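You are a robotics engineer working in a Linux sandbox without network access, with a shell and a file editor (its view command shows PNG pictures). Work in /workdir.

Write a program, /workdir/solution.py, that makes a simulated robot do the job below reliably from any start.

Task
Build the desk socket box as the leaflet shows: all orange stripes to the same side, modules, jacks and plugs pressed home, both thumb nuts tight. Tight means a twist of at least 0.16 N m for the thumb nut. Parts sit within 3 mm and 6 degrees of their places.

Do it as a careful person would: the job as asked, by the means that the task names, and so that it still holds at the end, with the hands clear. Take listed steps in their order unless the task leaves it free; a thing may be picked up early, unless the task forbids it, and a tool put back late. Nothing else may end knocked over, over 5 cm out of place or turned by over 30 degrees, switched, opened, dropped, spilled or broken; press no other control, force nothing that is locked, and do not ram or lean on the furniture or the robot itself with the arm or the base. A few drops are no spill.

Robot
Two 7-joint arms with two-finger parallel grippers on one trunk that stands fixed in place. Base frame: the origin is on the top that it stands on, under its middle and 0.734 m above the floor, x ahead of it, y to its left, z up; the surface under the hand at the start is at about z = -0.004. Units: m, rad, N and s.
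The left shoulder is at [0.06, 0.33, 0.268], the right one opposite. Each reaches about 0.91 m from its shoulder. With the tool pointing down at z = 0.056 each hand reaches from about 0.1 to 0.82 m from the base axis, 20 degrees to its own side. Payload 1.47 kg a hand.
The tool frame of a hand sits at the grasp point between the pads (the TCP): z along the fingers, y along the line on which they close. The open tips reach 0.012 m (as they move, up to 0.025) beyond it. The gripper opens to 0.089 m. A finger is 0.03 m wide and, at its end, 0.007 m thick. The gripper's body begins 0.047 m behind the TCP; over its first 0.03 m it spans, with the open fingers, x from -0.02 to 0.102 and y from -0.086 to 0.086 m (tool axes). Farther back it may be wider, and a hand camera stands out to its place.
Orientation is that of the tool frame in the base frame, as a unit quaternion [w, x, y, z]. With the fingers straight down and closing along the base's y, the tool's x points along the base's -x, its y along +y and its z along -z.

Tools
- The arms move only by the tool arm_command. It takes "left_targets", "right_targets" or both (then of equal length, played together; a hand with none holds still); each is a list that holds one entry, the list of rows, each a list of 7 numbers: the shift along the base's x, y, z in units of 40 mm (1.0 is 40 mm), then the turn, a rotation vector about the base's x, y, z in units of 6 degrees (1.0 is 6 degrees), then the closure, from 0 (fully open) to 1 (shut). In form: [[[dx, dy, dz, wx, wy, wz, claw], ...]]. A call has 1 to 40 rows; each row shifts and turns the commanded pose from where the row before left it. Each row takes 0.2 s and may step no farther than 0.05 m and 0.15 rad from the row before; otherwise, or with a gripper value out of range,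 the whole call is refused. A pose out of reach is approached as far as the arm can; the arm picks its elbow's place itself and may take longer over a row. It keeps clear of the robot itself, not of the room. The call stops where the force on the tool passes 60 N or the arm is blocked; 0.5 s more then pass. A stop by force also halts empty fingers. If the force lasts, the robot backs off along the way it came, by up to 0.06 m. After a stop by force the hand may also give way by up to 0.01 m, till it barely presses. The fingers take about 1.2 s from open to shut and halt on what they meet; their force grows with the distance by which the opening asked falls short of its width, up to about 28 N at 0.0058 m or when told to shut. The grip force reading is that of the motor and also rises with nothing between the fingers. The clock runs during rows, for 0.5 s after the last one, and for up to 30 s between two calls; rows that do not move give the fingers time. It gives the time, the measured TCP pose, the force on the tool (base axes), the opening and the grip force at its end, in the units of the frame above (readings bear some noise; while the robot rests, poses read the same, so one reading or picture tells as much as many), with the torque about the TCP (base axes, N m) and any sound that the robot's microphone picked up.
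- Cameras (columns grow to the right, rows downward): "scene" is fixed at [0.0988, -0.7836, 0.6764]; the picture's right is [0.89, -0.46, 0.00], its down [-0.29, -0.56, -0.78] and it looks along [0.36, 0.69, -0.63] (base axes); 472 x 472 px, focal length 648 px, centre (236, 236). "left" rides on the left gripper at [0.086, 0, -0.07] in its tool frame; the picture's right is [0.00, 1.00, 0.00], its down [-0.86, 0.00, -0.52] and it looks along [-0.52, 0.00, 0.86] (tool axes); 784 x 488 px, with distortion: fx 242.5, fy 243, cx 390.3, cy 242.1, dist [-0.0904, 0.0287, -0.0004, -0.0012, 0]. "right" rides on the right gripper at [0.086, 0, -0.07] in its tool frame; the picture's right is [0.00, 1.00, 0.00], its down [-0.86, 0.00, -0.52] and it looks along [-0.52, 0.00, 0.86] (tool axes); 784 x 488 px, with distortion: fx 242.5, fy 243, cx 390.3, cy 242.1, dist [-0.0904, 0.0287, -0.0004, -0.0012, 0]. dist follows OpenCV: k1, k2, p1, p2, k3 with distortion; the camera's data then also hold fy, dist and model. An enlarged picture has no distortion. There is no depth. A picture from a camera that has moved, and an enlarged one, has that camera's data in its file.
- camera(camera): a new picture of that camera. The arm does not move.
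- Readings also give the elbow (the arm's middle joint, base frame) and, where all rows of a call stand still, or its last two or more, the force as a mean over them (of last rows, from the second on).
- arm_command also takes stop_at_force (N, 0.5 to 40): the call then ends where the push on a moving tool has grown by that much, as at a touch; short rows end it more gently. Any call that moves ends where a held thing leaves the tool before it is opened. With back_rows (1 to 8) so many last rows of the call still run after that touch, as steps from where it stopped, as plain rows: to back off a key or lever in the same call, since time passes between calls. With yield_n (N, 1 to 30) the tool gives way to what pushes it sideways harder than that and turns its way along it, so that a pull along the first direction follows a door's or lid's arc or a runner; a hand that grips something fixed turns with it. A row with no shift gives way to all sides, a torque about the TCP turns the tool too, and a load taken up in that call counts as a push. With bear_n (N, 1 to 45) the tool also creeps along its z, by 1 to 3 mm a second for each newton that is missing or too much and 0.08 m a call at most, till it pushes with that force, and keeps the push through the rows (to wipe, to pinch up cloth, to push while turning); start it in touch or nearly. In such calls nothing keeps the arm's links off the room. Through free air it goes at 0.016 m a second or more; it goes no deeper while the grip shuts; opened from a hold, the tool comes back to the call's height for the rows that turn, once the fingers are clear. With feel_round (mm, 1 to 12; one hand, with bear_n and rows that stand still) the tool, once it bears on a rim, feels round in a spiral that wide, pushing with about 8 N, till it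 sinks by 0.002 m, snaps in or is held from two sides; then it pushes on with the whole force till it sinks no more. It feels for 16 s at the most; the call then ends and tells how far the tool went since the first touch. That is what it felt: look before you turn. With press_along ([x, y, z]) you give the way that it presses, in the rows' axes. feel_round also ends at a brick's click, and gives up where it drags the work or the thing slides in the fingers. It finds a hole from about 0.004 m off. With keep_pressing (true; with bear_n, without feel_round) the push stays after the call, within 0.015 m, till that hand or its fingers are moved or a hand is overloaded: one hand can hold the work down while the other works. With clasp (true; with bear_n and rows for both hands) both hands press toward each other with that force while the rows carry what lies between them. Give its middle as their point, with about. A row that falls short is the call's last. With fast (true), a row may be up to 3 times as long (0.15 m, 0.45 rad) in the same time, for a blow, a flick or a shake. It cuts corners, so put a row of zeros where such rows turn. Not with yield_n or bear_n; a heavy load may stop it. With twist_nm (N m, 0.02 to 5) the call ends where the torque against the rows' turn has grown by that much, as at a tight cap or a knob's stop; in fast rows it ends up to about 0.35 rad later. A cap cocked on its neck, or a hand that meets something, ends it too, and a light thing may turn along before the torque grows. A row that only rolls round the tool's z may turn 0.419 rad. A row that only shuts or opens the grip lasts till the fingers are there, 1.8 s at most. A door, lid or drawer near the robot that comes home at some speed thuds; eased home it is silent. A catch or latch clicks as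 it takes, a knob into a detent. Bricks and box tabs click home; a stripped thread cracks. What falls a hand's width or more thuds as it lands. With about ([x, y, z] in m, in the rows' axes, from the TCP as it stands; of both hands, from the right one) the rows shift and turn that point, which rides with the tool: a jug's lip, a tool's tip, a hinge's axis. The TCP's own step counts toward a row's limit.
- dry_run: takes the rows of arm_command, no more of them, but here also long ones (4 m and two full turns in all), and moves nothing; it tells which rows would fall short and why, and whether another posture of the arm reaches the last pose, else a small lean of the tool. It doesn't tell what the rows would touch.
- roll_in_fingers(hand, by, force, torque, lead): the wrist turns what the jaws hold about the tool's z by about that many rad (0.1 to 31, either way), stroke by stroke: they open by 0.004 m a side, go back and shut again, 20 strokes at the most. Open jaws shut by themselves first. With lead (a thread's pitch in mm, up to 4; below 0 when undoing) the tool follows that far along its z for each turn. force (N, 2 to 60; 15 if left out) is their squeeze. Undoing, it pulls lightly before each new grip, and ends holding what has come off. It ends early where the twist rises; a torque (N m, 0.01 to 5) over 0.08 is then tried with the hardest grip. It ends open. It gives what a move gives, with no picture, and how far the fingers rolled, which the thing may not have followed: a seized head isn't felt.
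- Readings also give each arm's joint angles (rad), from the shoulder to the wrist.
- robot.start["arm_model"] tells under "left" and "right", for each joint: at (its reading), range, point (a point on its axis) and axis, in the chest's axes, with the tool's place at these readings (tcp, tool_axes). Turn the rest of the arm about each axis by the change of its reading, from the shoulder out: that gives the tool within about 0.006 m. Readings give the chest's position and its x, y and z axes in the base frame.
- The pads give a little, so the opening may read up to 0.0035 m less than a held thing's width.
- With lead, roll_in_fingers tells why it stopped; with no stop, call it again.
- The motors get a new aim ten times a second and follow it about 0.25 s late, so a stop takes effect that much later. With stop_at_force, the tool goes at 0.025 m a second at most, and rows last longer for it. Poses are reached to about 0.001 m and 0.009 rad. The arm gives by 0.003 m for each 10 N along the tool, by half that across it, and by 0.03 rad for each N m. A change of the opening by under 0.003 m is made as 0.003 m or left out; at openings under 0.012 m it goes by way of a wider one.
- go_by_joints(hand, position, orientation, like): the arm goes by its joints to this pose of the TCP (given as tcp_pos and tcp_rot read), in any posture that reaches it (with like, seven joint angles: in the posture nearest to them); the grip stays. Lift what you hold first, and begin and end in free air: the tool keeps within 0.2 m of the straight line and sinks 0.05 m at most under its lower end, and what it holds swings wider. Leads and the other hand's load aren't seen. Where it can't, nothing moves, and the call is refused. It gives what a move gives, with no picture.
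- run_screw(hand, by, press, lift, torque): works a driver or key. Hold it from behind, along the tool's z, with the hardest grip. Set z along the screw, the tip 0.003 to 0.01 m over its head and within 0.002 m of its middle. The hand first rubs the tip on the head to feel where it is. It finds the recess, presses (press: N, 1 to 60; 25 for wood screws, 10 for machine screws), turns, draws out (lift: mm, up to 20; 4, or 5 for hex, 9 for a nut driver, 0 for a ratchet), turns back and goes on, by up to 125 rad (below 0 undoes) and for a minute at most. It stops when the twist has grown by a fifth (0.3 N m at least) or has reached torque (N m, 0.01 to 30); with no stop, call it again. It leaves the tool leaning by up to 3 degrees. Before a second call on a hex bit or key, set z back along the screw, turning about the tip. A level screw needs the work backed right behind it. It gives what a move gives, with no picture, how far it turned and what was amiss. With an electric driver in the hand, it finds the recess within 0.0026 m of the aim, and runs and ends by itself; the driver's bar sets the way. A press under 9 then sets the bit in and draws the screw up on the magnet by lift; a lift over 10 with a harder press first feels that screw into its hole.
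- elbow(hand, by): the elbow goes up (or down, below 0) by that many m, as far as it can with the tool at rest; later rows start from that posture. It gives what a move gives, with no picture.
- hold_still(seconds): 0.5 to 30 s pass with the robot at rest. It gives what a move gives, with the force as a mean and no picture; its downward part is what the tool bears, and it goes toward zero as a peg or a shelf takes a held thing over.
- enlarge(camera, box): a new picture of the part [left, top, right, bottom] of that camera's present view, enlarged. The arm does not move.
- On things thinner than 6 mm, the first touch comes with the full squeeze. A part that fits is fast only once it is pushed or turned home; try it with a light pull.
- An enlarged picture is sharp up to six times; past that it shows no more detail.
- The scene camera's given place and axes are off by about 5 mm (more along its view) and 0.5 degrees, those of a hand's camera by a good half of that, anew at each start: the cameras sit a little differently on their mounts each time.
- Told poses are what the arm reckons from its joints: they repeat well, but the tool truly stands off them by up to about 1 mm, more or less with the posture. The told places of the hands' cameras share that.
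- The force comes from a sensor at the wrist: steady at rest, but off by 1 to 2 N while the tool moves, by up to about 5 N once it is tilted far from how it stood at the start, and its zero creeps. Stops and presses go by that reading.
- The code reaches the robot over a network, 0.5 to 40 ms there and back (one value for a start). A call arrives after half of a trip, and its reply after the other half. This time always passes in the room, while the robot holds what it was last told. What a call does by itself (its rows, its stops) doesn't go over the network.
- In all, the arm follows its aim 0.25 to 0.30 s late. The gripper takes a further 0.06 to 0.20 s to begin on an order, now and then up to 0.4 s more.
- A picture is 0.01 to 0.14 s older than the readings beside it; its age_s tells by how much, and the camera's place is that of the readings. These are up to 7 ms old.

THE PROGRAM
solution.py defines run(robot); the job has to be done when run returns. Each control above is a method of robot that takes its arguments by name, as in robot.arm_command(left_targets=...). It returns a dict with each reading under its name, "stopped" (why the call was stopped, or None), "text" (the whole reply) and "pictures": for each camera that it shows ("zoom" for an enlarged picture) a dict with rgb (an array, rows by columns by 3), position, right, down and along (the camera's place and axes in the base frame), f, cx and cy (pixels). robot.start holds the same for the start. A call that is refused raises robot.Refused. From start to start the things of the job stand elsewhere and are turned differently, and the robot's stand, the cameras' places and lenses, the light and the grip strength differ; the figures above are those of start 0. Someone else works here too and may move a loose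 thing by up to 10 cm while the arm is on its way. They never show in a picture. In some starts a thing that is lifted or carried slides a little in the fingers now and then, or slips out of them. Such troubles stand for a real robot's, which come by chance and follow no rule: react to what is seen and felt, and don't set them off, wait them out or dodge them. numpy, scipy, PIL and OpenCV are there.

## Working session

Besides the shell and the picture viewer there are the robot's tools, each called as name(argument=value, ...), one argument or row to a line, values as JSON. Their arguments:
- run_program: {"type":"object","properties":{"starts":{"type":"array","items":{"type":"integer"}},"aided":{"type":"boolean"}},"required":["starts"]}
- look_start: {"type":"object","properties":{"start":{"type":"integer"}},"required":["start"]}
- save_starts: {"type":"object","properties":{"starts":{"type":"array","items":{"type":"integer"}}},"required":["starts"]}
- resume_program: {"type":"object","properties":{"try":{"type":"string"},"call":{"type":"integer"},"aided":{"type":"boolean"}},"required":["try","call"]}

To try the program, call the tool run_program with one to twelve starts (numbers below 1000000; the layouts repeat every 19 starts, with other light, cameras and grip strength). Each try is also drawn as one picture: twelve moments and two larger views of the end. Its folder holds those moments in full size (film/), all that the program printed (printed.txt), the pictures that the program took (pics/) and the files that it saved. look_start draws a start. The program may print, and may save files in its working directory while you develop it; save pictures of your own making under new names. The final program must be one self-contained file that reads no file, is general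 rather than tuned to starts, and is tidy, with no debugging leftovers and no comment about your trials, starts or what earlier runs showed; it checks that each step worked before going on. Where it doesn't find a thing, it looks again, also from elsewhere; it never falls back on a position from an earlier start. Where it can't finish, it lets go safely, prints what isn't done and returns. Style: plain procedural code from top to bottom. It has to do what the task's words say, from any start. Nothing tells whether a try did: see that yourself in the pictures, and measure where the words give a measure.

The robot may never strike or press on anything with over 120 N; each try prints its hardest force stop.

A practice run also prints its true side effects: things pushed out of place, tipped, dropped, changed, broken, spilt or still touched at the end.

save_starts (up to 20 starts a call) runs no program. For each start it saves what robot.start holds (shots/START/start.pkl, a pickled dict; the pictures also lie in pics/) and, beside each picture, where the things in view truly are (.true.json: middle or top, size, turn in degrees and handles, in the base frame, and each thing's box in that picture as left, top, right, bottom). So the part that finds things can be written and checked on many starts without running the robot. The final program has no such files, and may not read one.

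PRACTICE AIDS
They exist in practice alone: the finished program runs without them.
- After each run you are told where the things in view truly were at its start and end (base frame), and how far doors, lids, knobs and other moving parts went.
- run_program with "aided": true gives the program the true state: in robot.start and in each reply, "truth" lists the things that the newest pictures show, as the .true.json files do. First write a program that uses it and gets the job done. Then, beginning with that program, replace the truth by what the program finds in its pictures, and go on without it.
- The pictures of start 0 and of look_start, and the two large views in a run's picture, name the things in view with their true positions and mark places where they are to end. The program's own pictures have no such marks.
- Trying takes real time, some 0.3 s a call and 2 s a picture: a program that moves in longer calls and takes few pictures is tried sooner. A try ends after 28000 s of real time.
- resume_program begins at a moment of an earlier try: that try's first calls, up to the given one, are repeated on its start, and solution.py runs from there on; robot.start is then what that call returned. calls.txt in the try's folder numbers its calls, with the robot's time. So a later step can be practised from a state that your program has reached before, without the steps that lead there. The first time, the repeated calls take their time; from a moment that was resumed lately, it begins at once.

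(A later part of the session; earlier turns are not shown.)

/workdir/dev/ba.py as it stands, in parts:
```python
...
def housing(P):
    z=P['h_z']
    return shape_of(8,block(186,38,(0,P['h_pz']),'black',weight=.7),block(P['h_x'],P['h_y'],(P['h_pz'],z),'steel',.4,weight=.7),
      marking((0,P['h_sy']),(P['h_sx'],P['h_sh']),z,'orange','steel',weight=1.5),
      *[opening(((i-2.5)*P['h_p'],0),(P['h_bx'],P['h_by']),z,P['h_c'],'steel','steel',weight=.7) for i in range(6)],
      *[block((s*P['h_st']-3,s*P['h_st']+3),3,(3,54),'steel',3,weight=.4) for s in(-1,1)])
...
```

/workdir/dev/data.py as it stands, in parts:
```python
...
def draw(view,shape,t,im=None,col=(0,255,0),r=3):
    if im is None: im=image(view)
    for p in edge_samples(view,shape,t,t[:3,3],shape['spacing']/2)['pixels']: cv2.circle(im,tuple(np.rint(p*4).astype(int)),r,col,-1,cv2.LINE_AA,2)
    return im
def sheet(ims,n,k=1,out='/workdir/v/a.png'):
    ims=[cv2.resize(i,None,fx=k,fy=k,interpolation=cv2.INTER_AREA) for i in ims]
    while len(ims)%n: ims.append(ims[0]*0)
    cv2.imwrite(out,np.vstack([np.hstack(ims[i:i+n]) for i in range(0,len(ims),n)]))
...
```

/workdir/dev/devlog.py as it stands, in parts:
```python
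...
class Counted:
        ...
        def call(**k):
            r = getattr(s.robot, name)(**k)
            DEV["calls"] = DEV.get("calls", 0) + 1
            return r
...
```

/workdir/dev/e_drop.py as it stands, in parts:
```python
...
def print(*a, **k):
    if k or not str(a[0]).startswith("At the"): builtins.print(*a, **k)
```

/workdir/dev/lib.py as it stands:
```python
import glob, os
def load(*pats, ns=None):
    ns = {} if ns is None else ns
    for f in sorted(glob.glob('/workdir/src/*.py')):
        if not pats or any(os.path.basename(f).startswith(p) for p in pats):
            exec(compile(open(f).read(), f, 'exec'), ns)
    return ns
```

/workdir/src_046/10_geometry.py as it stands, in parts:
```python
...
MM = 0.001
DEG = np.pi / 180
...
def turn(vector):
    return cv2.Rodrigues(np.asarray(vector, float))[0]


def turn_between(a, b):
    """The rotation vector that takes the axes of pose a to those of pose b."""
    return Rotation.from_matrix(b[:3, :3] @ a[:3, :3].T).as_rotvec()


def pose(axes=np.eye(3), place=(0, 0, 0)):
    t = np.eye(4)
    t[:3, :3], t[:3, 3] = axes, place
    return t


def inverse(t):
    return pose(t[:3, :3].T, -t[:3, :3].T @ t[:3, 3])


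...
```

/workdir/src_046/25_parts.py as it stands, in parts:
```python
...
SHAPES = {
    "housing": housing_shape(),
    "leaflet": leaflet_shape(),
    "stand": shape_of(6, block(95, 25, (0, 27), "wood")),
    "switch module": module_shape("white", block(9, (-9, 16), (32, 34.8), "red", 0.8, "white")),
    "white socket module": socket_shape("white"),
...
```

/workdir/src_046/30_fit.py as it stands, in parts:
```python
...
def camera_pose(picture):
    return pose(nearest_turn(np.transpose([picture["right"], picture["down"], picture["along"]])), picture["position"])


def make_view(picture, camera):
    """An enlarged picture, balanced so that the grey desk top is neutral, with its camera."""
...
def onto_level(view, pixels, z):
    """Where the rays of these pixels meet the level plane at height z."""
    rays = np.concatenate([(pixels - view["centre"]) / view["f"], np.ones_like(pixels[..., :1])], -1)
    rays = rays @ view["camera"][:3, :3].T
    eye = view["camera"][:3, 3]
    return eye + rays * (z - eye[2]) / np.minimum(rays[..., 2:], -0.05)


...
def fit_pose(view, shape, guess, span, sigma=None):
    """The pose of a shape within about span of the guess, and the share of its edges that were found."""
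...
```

View /workdir/v/a.png

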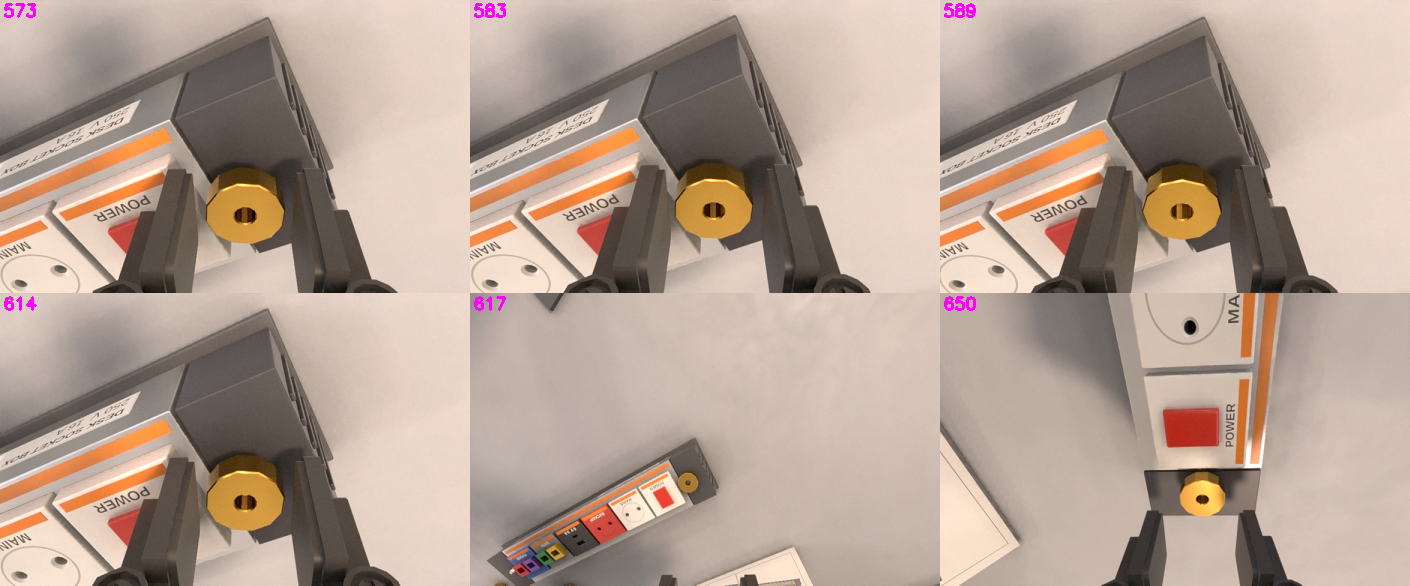

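```bash
cd /workdir; cat src/62_fallen.py; grep -n "def nut_shape" -A22 src/25_parts.py; grep -n "thumb nut" src/25_parts.py src/6*.py src/7*.py src/87*.py; cat dev/data.py
```

```text
# ---------------------------------------------------------------- finding a part that has fallen and may lie any way

BEARINGS = 8  # how many directions of edges are told apart
SIDES = np.array([turn(Z * 2.4 * i) @ (np.sqrt(1 - z * z), 0, z) for i, z in enumerate(np.linspace(-0.995, 0.995, 170))])


def cue_maps(view, zoom):
    """The picture, shrunk: how much each pixel looks like an edge of each bearing, and then like each paint."""
    rgb, *likes = (cv2.resize(image, None, fx=zoom, fy=zoom, interpolation=cv2.INTER_AREA) for image in (view["levels"][0], *view["like"]))
    light = 4 * (cv2.blur(rgb.mean(2), (5, 5))[..., None] + 15)
    right, down = cv2.Sobel(rgb, -1, 1, 0) / light, cv2.Sobel(rgb, -1, 0, 1) / light
    slopes = np.array([np.linalg.norm(right * np.cos(a) + down * np.sin(a), axis=2) for a in np.arange(BEARINGS) * np.pi / BEARINGS])
    slopes = np.maximum(slopes - np.roll(slopes, BEARINGS // 2, 0), 0)
    edges = [cv2.dilate(np.float32(slope / (slope + 0.2)), np.ones((3, 3))) for slope in slopes]
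    return np.array([cv2.GaussianBlur(edge, (0, 0), 0.8) - 0.5 * cv2.blur(edge, (11, 11)) for edge in edges] + likes)


def stencils(view, shape, place):
    """For many ways in which a shape could lie at a place: its pose, and for its edges and its paints their pixels, cues and weights."""
    sight, skin = unit(view["camera"][:3, 3] - place), shape["sketch"]
    clear = dict(view, frames=np.zeros((0, 2, 2)), centre=view["centre"] + 5000, size=view["size"] + 10000)
    for side in SIDES:
        axes = Rotation.align_vectors([sight], [side])[0].as_matrix()
        t = pose(axes, place - axes @ shape["middle"])
        rim = edge_samples(clear, shape, t, place, 2.5 * shape["spacing"])
        along = rim["points"] + 1e-4 * np.cross(sight, unit(rim["rates"][:, :3]))
        weight = skin["areas"] * np.maximum(skin["normals"] @ side, 0) * visible_points(clear, shape, t, apply(t, skin["points"]))
        for angle in np.arange(0, 360, 15) * DEG:
            spin = nudged(np.eye(4), np.r_[0, 0, 0, sight * angle], place)
            pixels = project(view, apply(spin, rim["points"]))
            x, y = (project(view, apply(spin, along)) - pixels).T
            yield (spin @ t, (pixels, np.rint(np.arctan2(x, -y) / np.pi * BEARINGS).astype(int) % BEARINGS, rim["weight"]),
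                   (project(view, apply(spin @ t, skin["points"][weight > 0])), BEARINGS + skin["paints"][weight > 0], weight[weight > 0]))


def any_poses(view, shape, place, reach):
    """The poses, within a reach of a place and turned any way, in which a shape's edges and paints fit the picture best."""
    scale = view["f"] / apply(inverse(view["camera"]), place)[2]
    zoom = min(1, 36 / scale / np.linalg.norm(shape["hi"] - shape["lo"]))
    steps, margin = int(reach * scale * zoom), 200
    maps = np.pad(cue_maps(view, zoom), ((0, 0), (margin, margin), (margin, margin)))
    windows, found = np.lib.stride_tricks.sliding_window_view(maps, (2 * steps + 1,) * 2, (1, 2)), []

    def agreement(pixels, cues, weights):
        columns, rows = np.clip((pixels + 0.5) * zoom + margin - steps, 0, np.array(windows.shape[2:0:-1]) - 1).astype(int).T
        return np.tensordot(np.float32(weights / weights.sum()), windows[cues, rows, columns], 1)

    for t, edges, paints in stencils(view, shape, place):
        scores = agreement(*edges) * (0.5 + agreement(*paints))
        step = np.array(np.unravel_index(np.argmax(scores), scores.shape))[::-1] - steps
        found.append((scores.max(), shifted(t, onto_level(view, project(view, place[None]) + step / zoom, place[2])[0] - place)))
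    return [t for _, t in sorted(found, key=lambda guess: -guess[0])[:60]]


def known_edges(cell, view):
    """Points on the edges of the known things in a view, and how clearly the picture shows each."""
    points, shown = [], []
    for thing in [cell.housing] + loose_parts(cell):
        shape = assembly(cell) if thing is cell.housing else thing.shape
        screen_off(cell, view, thing)
        t = fit_pose(view, shape, thing.pose, (3 * MM, 3 * MM, 1 * MM, 0, 0, 1 * DEG))[0]
        samples = edge_samples(view, shape, t, t[:3, 3], 2.5 * MM)
        if len(samples["points"]):
            offset, strength = edge_offsets(view, samples, 0.5 * MM, 2.5 * MM)
            points += list(samples["points"])
            shown += list(ramp(strength, 0.08, 0.3) * (np.abs(offset) < np.maximum(1.2, 0.4 * MM * samples["scale"])))
    screen_off(cell, view)
    return np.reshape(points, (-1, 3)), np.array(shown)


def opacity(view, shape, t):
    """How surely a shape at pose t hides the known edges behind it; from 0 to 1."""
    points, shown = view["known"]
    behind = hidden(points, view["camera"][:3, 3], t, shape["boxes"], -1 * MM)
    return ramp(shown[behind].sum() / (behind.sum() + 4), 0.8, 0.35)


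def joint_fit(views, shape, guess, eye):
    """The rating and the pose of a shape in several pictures, from a guess whose distance from the eye is unsure."""
    ray, sigma = unit(apply(guess, shape["middle"]) - eye), np.array([10 * MM] * 3 + [10 * DEG] * 3)
    fits = [polish_pose(views, [shape] * len(views), t, shape["middle"], sigma, t, shape["spacing"], np.array([3, 2, 1.4, 1]) * MM)
            for t in shifted([guess] * 7, np.arange(-18, 19, 6)[:, None] * MM * ray)]
    t = max(fits, key=lambda fit: fit[1])[0]
    ratings = sorted(rated_fit(view, shape, t, (0.6 * MM, 0.6 * MM, 0, 0, 0, 0), 0.3)[0] * opacity(view, shape, t) for view in views)
    return np.sqrt(ratings[-2] * np.mean(ratings)), t


def best_perched(cell, views, part, places):
    """The best rating and pose of a part that lies in its seat, or on or against something near one of some places."""
    shape, taken, best = part.shape, solids(cell), (0.0, None)
    empty = [(name, seat) for name, seat in STEPS[0] + STEPS[1] if not part_for(cell, name, seat).seated]
    holes = [(cell.housing.pose @ seat, SHAPES[name]["boxes"][0], 4 * MM) for name, seat in empty]
    in_seat = [shifted(cell.housing.pose @ part.seat, Z * z) for z in np.arange(0, part.kind.entry, 6 * MM) if part.seat is not None]
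    for view, place in itertools.product(views, places):
        span, tried = (4 * MM, 4 * MM, 8 * MM, 10 * DEG, 10 * DEG, 10 * DEG), []
        fits = [rated_fit(view, shape, guess, span, 0.3) for guess in any_poses(view, shape, place, 0.065) + in_seat]
        for rating, guess in sorted([(rating * opacity(view, shape, t), t) for rating, t in fits], key=lambda fit: -fit[0]):
            if rating > max(0.45, 0.9 * best[0]) and all(off_by(nearest_alike(part, guess, other), other) > 0.025 for other in tried):
                tried.append(guess)
                rating, t = joint_fit(views, shape, guess, view["camera"][:3, 3])
                if bottom_of(shape, t) > cell.desk - 3 * MM and sunk(shape, t, taken) < 0.12 + sunk(shape, t, holes):
                    best = max(best, (rating, t), key=lambda fit: fit[0])
        if best[0] > 0.8:
            break
    return best


def is_in_seat(cell, part):
    """Whether a part stands squarely in the seat that it was last brought to, deep enough to be pressed or screwed home."""
    home = cell.housing.pose @ part.seat
    t = inverse(home) @ nearest_alike(part, part.pose, home)
    return t[2, 3] < part.kind.guided + 2 * MM and np.linalg.norm(t[:2, 3]) < 3 * MM and np.linalg.norm(turn_between(pose(), t)) < 6 * DEG


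def find_fallen(cell, part):
    """Looks from three sides whether a missing part lies on the housing, or leans on something where it was last seen."""
    regions = [apply(cell.housing.pose, np.array([(x, 0, 0.06) for x in (-0.15, -0.05, 0.05, 0.15)]))]
    if part.last_seen is not None:
        regions.append(np.array([(*part.last_seen[:2], cell.desk + 0.018)]))
    for places in regions:
        views = []
        for aside in np.array([(-0.04, 0.12, 0), (0.08, 0, 0), (-0.04, -0.12, 0)]) @ cell.housing.pose[:3, :3].T:
            arm = go_and_look(cell, places.mean(0) + aside, 0.3)
            views.append(view_of(cell, arm, (places[:, None] + corners((-0.05, -0.05, 0), (0.05, 0.05, 0))).reshape(-1, 3)))
            judge_paints(cell, views[-1])
            views[-1]["known"] = known_edges(cell, views[-1])
        rating, t = best_perched(cell, views, part, places)
        log("  perched", part.name, rating, *([] if t is None else [apply(inverse(cell.housing.pose) @ t, part.shape["middle"]) / MM, t[2, :3]]))  # dev
        if rating > SURE + 0.1:
            part.pose, part.rating = t, rating
            part.seated = part.seat is not None and is_in_seat(cell, part)
            return move_housing(cell, cell.housing.pose)


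39:def nut_shape():
40-    shape = shape_of(3, disc(12.4, (5.7, 14), "brass"), disc(8, (0, 5.7), "brass", "brass", True), bore(3.4, 14, "hole", 1))
41-    rests = ((0, 0, 0), (49, 0, 5.1), (49, 15, 5.2), (90, 0, 12), (90, 15, 12.2), (180, 0, 14))
42-    return dict(shape, rests=[pose(turn(Y * tilt * DEG) @ turn(Z * spin * DEG), Z * height * MM) for tilt, spin, height in rests])
43-
44-
45-def plug_shape(paint, x, y, top, sheen, port, port_paint):
46-    """A plug; its sheen makes it look smaller by that much."""
47-    edges = block(x - 0.6 * sheen, y - sheen, (19, top - 1.4 * sheen), paint, 2.9)["edges"] + marking((0, 0), port, top, port_paint, paint, weight=2.5)["edges"]
48-    return shape_of(3, dict(block(x, y, (19, top), paint), edges=edges), pin_shape(-9.5), pin_shape(9.5))
49-
50-
51-def light_shape():
52-    """The stick light, whose upright edges are rounder than the others."""
53-    edges = [block(10.4, 4.85, (11.4, 46.4), "green", bevel)["edges"] for bevel in (1.2, 2)]
54-    body = dict(block(10, 5, (12, 46), "green"), edges=edges[0][:8] + edges[1][8:])
55-    return shape_of(2, body, block(7, 3.5, (45.4, 47.9), "pin", 1, "green"), block(6, 2.25, (0, 12), "pin"))
56-
57-
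58-def housing_shape():
59-    bays = [opening(((i - 2.5) * PITCH, 0), 20.85, DECK, 1.45, "steel", "steel", weight=0.7) for i in range(6)]
60-    studs = [block((x - 3, x + 3), 3, (FLOOR, 54), "steel", 3, "grey", 0.4) for x in (-STUD, STUD)]
61-    return shape_of(8, block(186, 38, (0, FLOOR), "black", weight=0.7), block(148.1, 32.9, (FLOOR, DECK), "steel", 0.4, weight=0.7),
src/25_parts.py:82:    "thumb nut": nut_shape(),
src/25_parts.py:102:    "thumb nut": kind(("yellow",), Z, 0, 12, 9, 5.5, 7.7),
src/25_parts.py:123:    [("thumb nut", on_stud(end, FLOOR + 40)) for end in (-1, 1)],
src/70_plan.py:11:    first, sideways = X if closing[2] else -Z, np.linspace(-10, 10, 9 if part.name == "thumb nut" else 5) * MM
src/70_plan.py:23:        yield [(pose(axes, place), width, flaw) for place, flaw in zip(places, flaws) if flaw < 3 + 2 * (part.name == "thumb nut")]
src/70_plan.py:31:        if part.name == "thumb nut":
src/70_plan.py:115:    if part.name == "thumb nut":  # an upright hand turns it on through the next two of its like poses
import sys; sys.path.insert(0,'/workdir/dev')
import lib, pickle, time, glob, os; lib.load(ns=globals())
np.set_printoptions(suppress=True,precision=3,linewidth=200)
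def log(*a): pass
def metas(run):
    out=[]
    with open(run+'/views.pkl','rb') as f:
        while True:
            try: out.append(pickle.load(f))
            except EOFError: return out
def get_view(run,n,M=None):
    m=(M or metas(run))[n-1]; v=make_view(dict(m['picture'],rgb=cv2.imread('%s/z/%03d.jpg'%(run,n))[...,::-1]),m['camera'])
    v.update(tool=m['tool'],meta=m); set_screens(v,[(m['tool'],b) for b in hand_screens(m['width'])]); return v
def image(v,gain=None):
    im=v['levels'][0][...,::-1]; return np.clip(im*(gain or 125/np.median(im)),0,255).astype(np.uint8).copy()
def draw(view,shape,t,im=None,col=(0,255,0),r=3):
    if im is None: im=image(view)
    for p in edge_samples(view,shape,t,t[:3,3],shape['spacing']/2)['pixels']: cv2.circle(im,tuple(np.rint(p*4).astype(int)),r,col,-1,cv2.LINE_AA,2)
    return im
def sheet(ims,n,k=1,out='/workdir/v/a.png'):
    ims=[cv2.resize(i,None,fx=k,fy=k,interpolation=cv2.INTER_AREA) for i in ims]
    while len(ims)%n: ims.append(ims[0]*0)
    cv2.imwrite(out,np.vstack([np.hstack(ims[i:i+n]) for i in range(0,len(ims),n)]))
def offline_cell(start):
    st=pickle.load(open(f'/workdir/shots/{start%19}/start.pkl','rb')); c=new_cell(Record(start=st))
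    for a in c.arms: a.q=np.array([-1.08,-0.474,0,2.284,0,1.332,0]); a.tool=tools_at(a,a.q[None])[0]
    return c
def attach(c,v):
    m=v['meta']; a=[a for a in c.arms if a.hand==m['hand']][0]
    for o in c.arms: o.q=np.array([-1.08,-0.474,0,2.284,0,1.332,0]); o.tool=tools_at(o,o.q[None])[0]
    a.q=m['q']; a.tool=m['tool']; a.width=m['width']; v.update(arm=a,width=m['width']); return v
def state(path):
    """offline cell from a saved state"""
    d=pickle.load(open(path,'rb')); c=offline_cell(0); c.desk=d['desk']; c.dice=d['dice']; vars(c).update(d['extra'])
    for o,v in zip(c.things+c.arms,d['things']+d['arms']):
        vars(o).update({k:c.things[x[1]] if isinstance(x,tuple) and x[:1]==('thing',) else x for k,x in v.items() if k not in ('margin','balls')})
    return c
def state_at(run,t):
    fs=sorted(glob.glob('/workdir/runs/%s/state/*.pkl'%run)); ts=[pickle.load(open(f,'rb'))['t'] for f in fs]
    return state(fs[int(np.argmin(np.abs(np.array(ts)-t)))])
```

```bash
cd /workdir; cat > dev/n1.py <<'EOF'
exec(open('/workdir/dev/data.py').read())
import json
def pv(run,n):
    p=json.load(open(f'{run}/pics/{n}_zoom.json')); p['rgb']=cv2.imread(f'{run}/pics/{n}_zoom.png')[...,::-1]
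    return make_view(p,camera_pose(p))
run='/workdir/runs/048_start136'; shape=SHAPES['thumb nut']; ims=[]
for n,px in ((639,(243/.6,210/.6)),(645,(241/.6,211/.6)),(670,(245/.6,209/.6))):
    v=pv(run,n); desk=0.021-0.027
    top=onto_level(v,np.array([px]),desk+0.045+0.014)[0]; print(top, v['size'])
    home=pose(turn(Z*-103*DEG),top-Z*0.014)
    fits=[]
    for yaw in (0,10,20):
        for h in (1,5):
            t,s=fit_pose(v,shape,home@pose(turn(Z*yaw*DEG),Z*h*MM),(1 * MM, 1 * MM, 3 * MM, 0, 0, 6 * DEG), (0.2 * MM, 0.2 * MM, 0.01, 0, 0, 0.3))
            print(n,yaw,h,round(s,3),(inverse(home)@t)[:3,3]/MM,turn_between(home,t)[2]/DEG); fits.append((s,t))
    t,s=fit_pose(v,shape,home,(2*MM,2*MM,1*MM,0,0,15*DEG)); print('free',s,(inverse(home)@t)[:3,3]/MM,turn_between(home,t)[2]/DEG)
    ims.append(draw(v,shape,t)[230:460,290:520])
sheet(ims,3,2)
EOF
python3 dev/n1.py
```

```text
[0.364 0.267 0.053] [784 488]
639 0 1 0.866 [-0.16   0.009  0.119] 0.9475458372995725
639 0 5 0.865 [-0.161  0.005  0.122] 0.8579649165416144
639 10 1 0.799 [-0.136  0.022  0.101] 2.4260254710956417
639 10 5 0.805 [-0.146  0.029  0.108] 8.105973223834114
639 20 1 0.808 [-0.158  0.024  0.129] 18.064004425279588
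639 20 5 0.823 [-0.164  0.002  0.121] 29.773341393034865
free 0.8263293114359899 [-0.228 -0.085  0.245] 0.9699172719735131
[0.363 0.266 0.053] [784 488]
645 0 1 0.69 [-0.185  0.058  0.099] 7.881831010782124
645 0 5 0.717 [-0.194  0.078  0.092] 12.668513479950683
645 10 1 0.764 [-0.188  0.043  0.109] 16.225391796187534
645 10 5 0.805 [-0.175  0.055  0.076] 17.84298505952689
645 20 1 0.804 [-0.182  0.072  0.062] 18.009645535454347
645 20 5 0.805 [-0.185  0.06   0.071] 18.55193784483955
free 0.7872395998874511 [-0.236  0.072  0.115] -11.794552548283685
[0.363 0.266 0.053] [784 488]
670 0 1 0.838 [ 0.013 -0.039  0.102] 0.3852942452911823
670 0 5 0.827 [ 0.011 -0.036  0.1  ] 0.1910191212556038
670 10 1 0.788 [ 0.033 -0.019  0.067] 1.2882279691585323
670 10 5 0.721 [ 0.011 -0.04   0.093] 6.221316644704852
670 20 1 0.743 [-0.019 -0.051  0.132] 26.39704896857332
670 20 5 0.749 [-0.013 -0.031  0.107] 28.19136640365068
free 0.8178316515611864 [-0.003 -0.075  0.147] 0.3364460634321856
```

View /workdir/v/a.png

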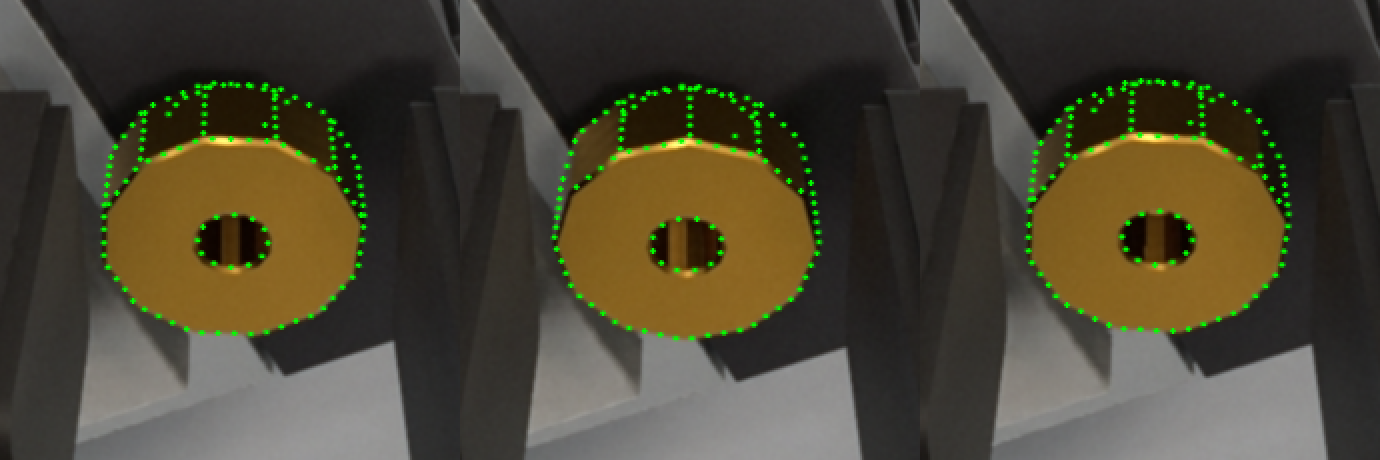

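```bash
cd /workdir; sed -n 62,130p src/25_parts.py; grep -n "def assembly" -A14 src/*.py | cut -d- -f3- ; grep -n "def move_housing" -A10 src/*.py | cut -d- -f3-; grep -n "def lose" -A8 src/*.py | cut -d- -f3-;  grep -n "def screen_off" -A10 src/*.py | cut -d- -f3-
```

```text
                    marking((0, -28.5), (145.1, 2.5), DECK, "orange", "steel", weight=1.5), *bays, *studs)


def leaflet_shape():
    rules = [edge((x, 0, 12), (x, 0, 265), -Y, X, np.zeros(3), 0, True, 0.5) for x in (-101, 0, 101)]
    return shape_of(20, block(211, (0, 3), (1, 302), "print"), dict(edges=rules))


SHAPES = {
    "housing": housing_shape(),
    "leaflet": leaflet_shape(),
    "stand": shape_of(6, block(95, 25, (0, 27), "wood")),
    "switch module": module_shape("white", block(9, (-9, 16), (32, 34.8), "red", 0.8, "white")),
    "white socket module": socket_shape("white"),
    "red socket module": socket_shape("red"),
    "charging module": module_shape("black", opening((0, 8), (6.25, 2.55), 32, 1, "hole", "black"), opening((0, -4), (4.3, 1.55), 32, 1, "hole", "black")),
    "data module": outlet_shape("grey"),
    "phone module": outlet_shape("blue"),
    **{paint + " jack": jack_shape(paint) for paint in ("yellow", "green", "purple", "red")},
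    "end cap": cap_shape(),
    "thumb nut": nut_shape(),
    "charger": plug_shape("white", 18, 13, 61, 0.1, (4.3, 1.55), "hole"),
    "adaptor": plug_shape("black", 20, 15, 69, 0.4, (4.8, 2), "white"),
    "stick light": light_shape(),
}


def kind(paints, lies, grip, turns, entry, proud, guided):
    """How a part shows and usually lies, the box to hold it by, in how many turns it is the same,
    and how far above its seat it enters, is best let go, and may be let go."""
    return Record(paints=paints, lies=lies, grip=grip, turns=turns, entry=entry * MM, proud=proud * MM, guided=guided * MM, grasps=None)


MODULES = {"switch module": "white", "white socket module": "white", "red socket module": "red",
           "charging module": "black", "data module": "black", "phone module": "blue"}
JACKS = ("yellow jack", "green jack", "purple jack", "red jack")
KINDS = {
    **{name: kind((paint, "orange", "black"), Z, 1, 1, 24, 6, 15) for name, paint in MODULES.items()},
    **{name: kind(name.split()[:1], X, 1, 2, 15, 6, 10) for name in JACKS},
    "end cap": kind(("black",), Z, 0, 1, 49, -1, 1.5),
    "thumb nut": kind(("yellow",), Z, 0, 12, 9, 5.5, 7.7),
    "charger": kind(("white",), Y, 0, 2, 19, 8, 13),
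    "adaptor": kind(("black",), Y, 0, 2, 19, 8, 13),
    "stick light": kind(("green",), Y, 0, 2, 10, 0, 7),
}


def in_bay(bay, x, y, z):
    """A place on a seated module, in the housing's frame."""
    return pose(place=np.array([(bay - 2.5) * PITCH + x, y, DECK - 24 + z]) * MM)


def on_stud(end, z):
    return pose(turn(Z * np.pi * (end < 0)).round(), np.array([end * STUD, 0, z]) * MM)


# the leaflet's steps: what goes where, in the frame of the housing, whose stripe is at -y like those of the modules
STEPS = [
    [(name, in_bay(bay, 0, 0, 0)) for bay, name in enumerate(MODULES)],
    [(name, in_bay(4 + i // 2, 21 * (i % 2) - 10.5, 2, 17)) for i, name in enumerate(JACKS)],
    [("end cap", on_stud(end, FLOOR)) for end in (-1, 1)],
    [("thumb nut", on_stud(end, FLOOR + 40)) for end in (-1, 1)],
    [("charger", in_bay(1, 0, 2, 13)), ("adaptor", in_bay(2, 0, 2, 13)), ("stick light", in_bay(3, 0, 8, 22))],
]


def new_thing(name, margin):
    return Record(name=name, shape=SHAPES[name], kind=KINDS.get(name), pose=None, rating=0.0, margin=margin, seated=False, home=False, seat=None,
                  last_seen=None, setbacks=0)
src/60_find.py:353:def assembly(cell, *ignore):
    """The shape of the housing with all that sits in it."""
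    shapes = [(cell.housing.shape, np.eye(4))] + [(part.shape, part.seat) for part in seated_parts(cell) if part not in ignore]
    tables = [dict(shape["edges"], **{end: apply(t, shape["edges"][end]) for end in ("a", "b")},
                   **{side: shape["edges"][side] @ t[:3, :3].T for side in ("n1", "n2")}) for shape, t in shapes]
    boxes = np.vstack([np.sort(apply(t, shape["boxes"]), 1) for shape, t in shapes])
    return dict(cell.housing.shape, boxes=boxes, spacing=5 * MM, edges={key: np.concatenate([table[key] for table in tables]) for key in tables[0]})


def measure_housing(cell):
    """Fixes the housing's pose, and with it the desk's height, once two pictures of all of it agree."""
    housing, before = cell.housing, None
    span, sigma = (8 * MM, 8 * MM, 3 * MM, 0, 0, 2 * DEG), (0.02, 0.02, 0.01, 0.003, 0.003, 0.1)
    for _ in range(4):
        arm = go_and_look(cell, apply(housing.pose, Z * 0.04), 0.3)
src/60_find.py:347:def move_housing(cell, t):
    cell.housing.pose = level(t)
    for part in seated_parts(cell):
        part.pose = cell.housing.pose @ part.seat


def assembly(cell, *ignore):
    """The shape of the housing with all that sits in it."""
    shapes = [(cell.housing.shape, np.eye(4))] + [(part.shape, part.seat) for part in seated_parts(cell) if part not in ignore]
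    tables = [dict(shape["edges"], **{end: apply(t, shape["edges"][end]) for end in ("a", "b")},
                   **{side: shape["edges"][side] @ t[:3, :3].T for side in ("n1", "n2")}) for shape, t in shapes]
src/60_find.py:245:def lose(part):
    if part.seated:
        part.seat = None
    part.last_seen, part.pose, part.rating, part.seated = centre_of(part), None, 0.0, False


def find_parts(cell, view):
    """Checks the loose parts that should be in the view, and puts a name to whatever else lies there."""
    loose, seen, doubtful = [part for part in cell.parts if not part.seated and part is not view["arm"].held], [], []
src/60_find.py:13:def screen_off(cell, view, *ignore):
    """Tells the view what may hide things in it."""
    arm = view["arm"]
    screens = [(view["tool"], box) for box in hand_screens(view["width"])]
    screens += [(t, box + np.array([[-1], [1]]) * 0.8 * margin * (margin > 0.02)) for t, box, margin in solids(cell, *ignore)]
    if arm.held and arm.held not in ignore:
        screens += [(view["tool"] @ arm.in_hand, box) for box in arm.held.shape["boxes"]]
    set_screens(view, screens)


def open_desk(cell, view):
```

```bash
cd /workdir; dev/T 043_start92 925 1030 170 | head -50; echo; dev/T 047_start123 2909 3160 150 | grep -v stroke | head -40
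```

```text
927.6 stroke 240.0 False 5.32 [-0.2 4.3 0.9] 0.02 24.8 28.4
941.2 stroke 240.0 False 4.66 [-0.3 -4.2 0.7] 0.02 23.9 28.1
945.6 seat seen 0.71 [1.96 -3.68 -1.04] -0.16 {p122}
945.6 nut seen 0.31 [0.11 -0.45 3.92] 6.78
945.6 SETBACK the nut isn't on its stud
953.7 housing [311.83 -82.03 -1.04] [-0.03 -0.23 -75.12] 0.84 {p123}
961.1 housing [312.16 -82.02 -0.66] [0.00 -0.23 -75.13] 0.84 {p124}
961.1 in seat thumb nut 0.89
961.1 FOUND [('housing', 1.0), ('leaflet', 0.0), ('stand', 0.72), ('switch module', 0.5), ('white socket module', 0.5), ('red socket module', 0.5), ('charging module', 0.
970.6 ===== thumb nut
970.6 plan thumb nut 6.55 direct 6.55 here 1.43 there 3.61
976.7 inspect thumb nut -> thumb nut 0.93 0.93 0.93 [-0.08 -0.16 -0.21] [-0.58 0.19 0.08] {p125,126}
982.1 gripped thumb nut 23.9 of 24.2 off [0.46 0.40 0.39] [0.08 0.11 0.00] [-0.8 0.2 0.6] 27.8
983.5 load thumb nut 0.78 [0.13 -0.00 0.11] [-0.01 -0.04 0.00] or 0.79 [-0.26 0.00 0.53] -0.53 {p127}
986.8 load thumb nut 0.77 [0.03 -0.02 0.02] [0.00 -0.01 0.00] or 0.77 [-0.42 -0.04 0.46] -0.90 {p128}
986.8 seat seen 0.50 [-0.84 0.50 0.48] -0.45 {p129}
992.3 >> stopped in row 6 TOUCH
993.5 >> stopped in row 4 TOUCH
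993.5 nut touch [0.31 -0.25 18.39] [0.2 0.2 -0.2]
996.1 load thumb nut 0.76 [-0.00 -0.00 -0.04] [0.00 -0.11 0.01] or 0.78 [-0.29 -0.00 0.17] -1.42 {p130,131}
996.1 SLID
996.1 seat seen 0.46 [0.28 -0.14 0.49] -0.15 {p132}
1000.5 load thumb nut 0.74 [0.01 -0.00 -0.00] [0.00 0.03 0.00] or 0.75 [0.04 -0.01 -0.03] -0.15 {p133}
1000.5 SLID
1000.5 seat seen 0.50 [-0.42 0.55 0.30] 0.28 {p134}
1006.0 >> stopped in row 6 TOUCH
1007.3 >> stopped in row 4 TOUCH
1007.3 nut touch [0.98 -0.11 18.66] [0. 0.4 0.1]
1009.0 load thumb nut 0.78 [0.01 0.04 -0.06] [0.01 -0.10 0.00] or 0.79 [0.23 0.04 -0.34] -0.55 {p135,136}
1009.0 SLID
1009.0 seat seen 0.51 [0.15 -0.25 0.64] -0.79 {p137}
1014.6 >> stopped in row 6 TOUCH
1016.0 >> stopped in row 4 TOUCH
1016.0 nut touch [0.16 0.75 18.36] [0. -0.2 -0.1]
1017.0 SETBACK the thumb nut didn't go in {p138}
1023.6 load thumb nut 0.91 [-0.06 -0.02 -0.05] [0.00 -0.07 0.00] or 0.91 [-0.23 -0.04 0.06] -0.83 {p139}
1027.7 >> stopped in row 15 TOUCH {p140}
1027.7 put down thumb nut -0.44 [-0.6 -0.2 0.7]

2909.9 perched thumb nut 0.74 [-158.02 0.42 54.46] [0.02 -0.03 0.99] {p329}
2909.9 SETBACK the other thumb nut is nearer
2917.8 ===== thumb nut
2917.8 plan thumb nut 3.80 direct 3.80 here 1.86 there 1.69
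2933.3 inspect thumb nut -> thumb nut 0.62 0.62 0.62 [-0.04 0.20 -0.00] [0.85 0.28 0.38] {p330,331}
2939.5 gripped thumb nut 23.9 of 24.2 off [0.07 0.22 0.35] [0.16 -0.05 0.14] [-0.4 -0.1 1.] 27.6
2940.9 load thumb nut 0.40 [-0.10 -0.01 -0.08] [0.01 0.02 0.00] or 0.59 [1.37 0.01 -1.36] 5.02 {p332}
2940.9 SLID
2943.2 load thumb nut 0.66 [-0.02 -0.02 0.02] [-0.02 0.02 0.00] or 0.66 [0.30 -0.06 -1.22] -6.64 {p333}
2943.2 seat seen 0.77 [-0.31 -0.81 -0.33] 0.14 {p334}
2947.8 nut touch [0.71 -0.78 5.59] [-0.2 -0.8 4.3]
2952.9 nut pull 5.4 [0.38 0.57 3.46]
2961.4 seat seen 0.68 [-0.66 -1.93 0.01] 0.26 {p335}
2961.4 nut seen 0.67 [0.20 -0.06 0.57] 2.25
2972.8 >> stopped in row 15: the torque grew by the amount asked
2975.3 seat seen 0.68 [-0.05 -0.05 0.04] -0.00 {p336}
2975.3 nut seen 0.58 [0.09 -0.02 0.19] 16.00
2983.3 wrench -3.05 0.02 [-1.7 -4. 10.] 23.7 [0.00 0.11 -0.1]
2984.1 wrench -6.03 0.02 [-1.8 -3.7 9.4] 23.7 [0.01 0.12 -0.1]
2984.8 wrench -9.04 0.02 [-1.8 -3.8 9.5] 23.7 [0.03 0.03 -0.1]
2985.6 wrench -12.15 0.03 [-2.3 -3.8 9.6] 23.7 [0.04 0.04 -0.1]
2986.4 wrench -15.20 0.01 [-2.5 -3.5 9.6] 23.7 [0.05 0.05 -0.1]
2987.2 wrench -17.92 0.01 [-2.4 -3.1 9.7] 23.7 [-0.03 0.06 -0.1]
2988.0 wrench -21.05 0.02 [-2.5 -3.8 9.4] 23.7 [-0.02 0.07 -0.1]
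2988.8 wrench -24.07 0.02 [-2.4 -3.5 9.2] 23.7 [-0.01 0.07 -0.1]
2989.5 wrench -27.00 0.02 [-2.2 -3.6 9.7] 23.7 [0.00 0.08 -0.1]
2990.3 wrench -30.33 0.01 [-2.2 -4. 9.5] 23.7 [0.01 0.09 -0.1]
2991.1 wrench -33.10 0.02 [-2.1 -3.9 9.4] 23.7 [0.03 0.09 -0.2]
2991.9 wrench -36.18 0.01 [-2.1 -3.7 9.6] 23.7 [0.04 0.1 -0.2]
2992.7 wrench -39.11 0.01 [-2.4 -3.8 9.3] 23.7 [0.06 0.10 -0.2]
2993.4 wrench -42.00 0.02 [-2.6 -3.3 9.7] 23.7 [0.07 0.10 -0.2]
2994.2 wrench -44.96 0.03 [-2.5 -3.6 9.3] 23.7 [-0.01 0.00 -0.2]
3024.8 seat seen 0.68 [0.22 -0.04 0.17] -0.05 {p337}
3024.8 nut seen 0.49 [0.08 -0.13 -0.37] 22.93
3048.3 >> stopped in row 17: the torque grew by the amount asked
3051.3 seat seen 0.68 [0.49 -0.08 0.15] -0.12 {p338}
3051.3 nut seen 0.52 [0.04 -0.24 -1.55] 18.39
3059.0 wrench -2.72 0.01 [-2.4 -3.8 10.] 24.8 [-0.18 0.08 -0.2]
3059.8 wrench -5.92 0.02 [-2.8 -3.2 10.] 24.8 [-0.17 0.06 -0.2]
3060.6 wrench -8.67 0.02 [-3.6 -3.4 9.5] 24.8 [-0.16 0.05 -0.3]
```

```bash
cd /workdir
cat > dev/ns.py <<'EOF'
import glob,re,sys,numpy as np
rows=[]
num=lambda s:[float(x) for x in re.findall(r'-?\d+\.?\d*(?:e-?\d+)?',s)]
for f in sorted(sum([glob.glob('/workdir/runs/%s_start*/log.txt'%r) for r in sys.argv[1:]],[])):
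    first=False; pic=0; last=None; turned=0
    for l in open(f):
        if ' picture ' in l: pic=int(l[6:].split()[1])
        if ' strokes ' in l: first=True; last=None; turned=0
        if ' stroke ' in l: turned+=num(l)[1]
        if 'seat seen' in l: s=num(l)
        if 'nut seen' in l:
            n=num(l); rows.append((f.split('/')[3],n[0],pic,first,s[1],np.hypot(s[2],s[3]),s[5],n[1],n[4],np.nan if last is None else n[4]-(last-turned/360))); first=False; last=n[4]; turned=0
for first in (True,False):
    R=np.array([r[4:] for r in rows if r[3]==first],float)
    print('first' if first else 'later',len(R))
    for i,name in enumerate(('seat share','jump','turn','nut share','height','vs reckoned')): print('  ',name,np.round(np.nanpercentile(R[:,i],[0,1,5,25,50,75,95,99,100]),2))
for r in rows:
    if (not r[3] and (r[5]>1.8 or abs(r[9])>1.2)) or r[7]<0.6 or (r[3] and not 4<r[8]<7): print(r[:4],np.round(r[4:],2))
EOF
python3 dev/ns.py 042 043 044 045 046 047 2>/dev/null
```

```text
first 120
   seat share [0.46 0.51 0.55 0.59 0.69 0.78 0.84 0.85 0.87]
   jump [0.09 0.12 0.24 0.58 1.19 1.64 2.54 3.26 5.75]
   turn [-1.14 -0.7  -0.51 -0.11  0.02  0.12  0.33  0.58  1.33]
   nut share [0.24 0.24 0.39 0.74 0.86 0.91 0.94 0.95 0.95]
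   height [-4.04 -4.03 -1.29  5.32  5.81  6.    6.2   7.78  7.89]
   vs reckoned [nan nan nan nan nan nan nan nan nan]
later 550
   seat share [0.47 0.5  0.55 0.6  0.71 0.79 0.84 0.86 0.88]
   jump [0.01 0.03 0.1  0.24 0.42 0.68 1.34 2.03 4.18]
   turn [-0.67 -0.46 -0.27 -0.1  -0.02  0.05  0.2   0.45  0.95]
   nut share [0.32 0.57 0.67 0.76 0.82 0.86 0.9  0.93 0.95]
   height [-2.66 -0.68 -0.19  0.41  1.91  3.72  4.91  5.09  5.16]
   vs reckoned [-0.52 -0.33 -0.18 -0.05 -0.    0.05  0.2   0.62  1.15]
('042_start46', 1485.2, 161, False) [ 0.59  2.   -0.47  0.7   0.23  0.08]
('042_start69', 1117.5, 127, False) [ 0.62  2.2  -0.05  0.66  4.03  0.05]
('043_start83', 1287.9, 164, False) [0.59 1.84 0.27 0.66 4.9  0.71]
('043_start91', 1082.0, 144, True) [ 0.69  1.39 -0.11  0.59  5.12   nan]
('043_start92', 945.6, 122, False) [ 0.71  4.18 -0.17  0.32  3.93 -0.07]
('043_start94', 1100.7, 139, False) [ 0.69  0.82  0.1   0.54 -0.55 -0.35]
('044_start99', 1949.6, 233, True) [0.58 1.58 0.27 0.59 5.34  nan]
('045_start107', 2986.0, 333, True) [0.7  1.87 0.07 0.27 6.94  nan]
('045_start107', 3140.0, 362, True) [0.69 0.59 0.03 0.25 7.84  nan]
('045_start107', 3380.5, 400, True) [ 0.69  2.26  0.17  0.25 -1.28   nan]
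('045_start107', 3539.5, 429, True) [ 0.66  1.99  0.05  0.24 -1.54   nan]
('045_start107', 3750.2, 461, True) [0.68 2.17 0.11 0.25 7.89  nan]
('045_start107', 3962.2, 497, True) [0.61 2.5  0.15 0.24 7.52  nan]
('045_start107', 4324.5, 532, False) [0.64 1.99 0.19 0.72 1.19 0.05]
('045_start107', 4354.5, 533, False) [ 0.65  2.13  0.06  0.74 -0.04  0.1 ]
('045_start107', 4369.7, 534, False) [ 0.68  3.07  0.2   0.7  -0.56  0.01]
('045_start108', 2271.9, 275, True) [ 0.65  1.43 -0.02  0.93 -0.2    nan]
('045_start108', 2331.6, 283, True) [ 0.65  1.52 -0.07  0.89 -0.28   nan]
('045_start108', 2395.7, 291, True) [ 0.63  1.64  0.12  0.91 -0.29   nan]
('045_start108', 2456.2, 299, True) [ 0.62  1.48 -0.12  0.93 -0.16   nan]
('045_start108', 2529.7, 308, True) [ 0.6   1.61  0.4   0.92 -0.04   nan]
('045_start108', 2592.6, 316, True) [ 0.66  1.4  -0.09  0.91 -0.16   nan]
('045_start108', 2648.6, 324, True) [ 0.66  1.21 -0.08  0.9  -0.29   nan]
('045_start108', 2704.7, 332, True) [ 0.58  1.2  -0.04  0.92 -0.18   nan]
('045_start108', 2760.0, 340, True) [ 0.62  1.24  0.03  0.92 -0.24   nan]
('046_start111', 995.5, 129, False) [ 0.83  2.34 -0.41  0.89  0.47  0.06]
('047_start123', 2961.4, 335, True) [0.68 2.04 0.27 0.68 0.57  nan]
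('047_start123', 2975.3, 336, False) [ 0.69  0.08 -0.01  0.59  0.2  -0.11]
('047_start123', 3024.8, 337, False) [ 0.68  0.23 -0.05  0.49 -0.37  0.76]
('047_start123', 3051.3, 338, False) [ 0.68  0.51 -0.12  0.53 -1.55 -0.2 ]
('047_start123', 3085.5, 339, False) [ 0.7   1.01 -0.09  0.55 -2.05 -0.01]
('047_start123', 3133.6, 340, False) [ 0.69  0.38  0.16  0.54 -2.66  0.72]
('047_start123', 3181.8, 343, True) [ 0.69  0.48  0.03  0.67 -4.03   nan]
('047_start123', 3220.1, 346, True) [ 0.68  0.45  0.04  0.71 -3.99   nan]
('047_start123', 3261.2, 349, True) [ 0.68  0.32  0.03  0.66 -4.04   nan]
('047_start123', 3298.4, 352, True) [ 0.68  0.49  0.    0.68 -3.98   nan]
('047_start123', 3335.4, 355, True) [ 0.68  0.25  0.01  0.63 -4.     nan]
('047_start123', 3383.9, 358, True) [0.52 0.58 0.31 0.39 3.46  nan]
('047_start124', 2364.1, 275, False) [ 0.73  2.07 -0.55  0.88  0.81  0.02]
('047_start130', 2582.9, 293, False) [ 0.59  1.82 -0.29  0.68  4.05 -0.04]
```

```bash
cd /workdir; dev/V 043_start92 3 0.55 121 122 047_start123 335 340 343 358
```

```text
(no output)
```

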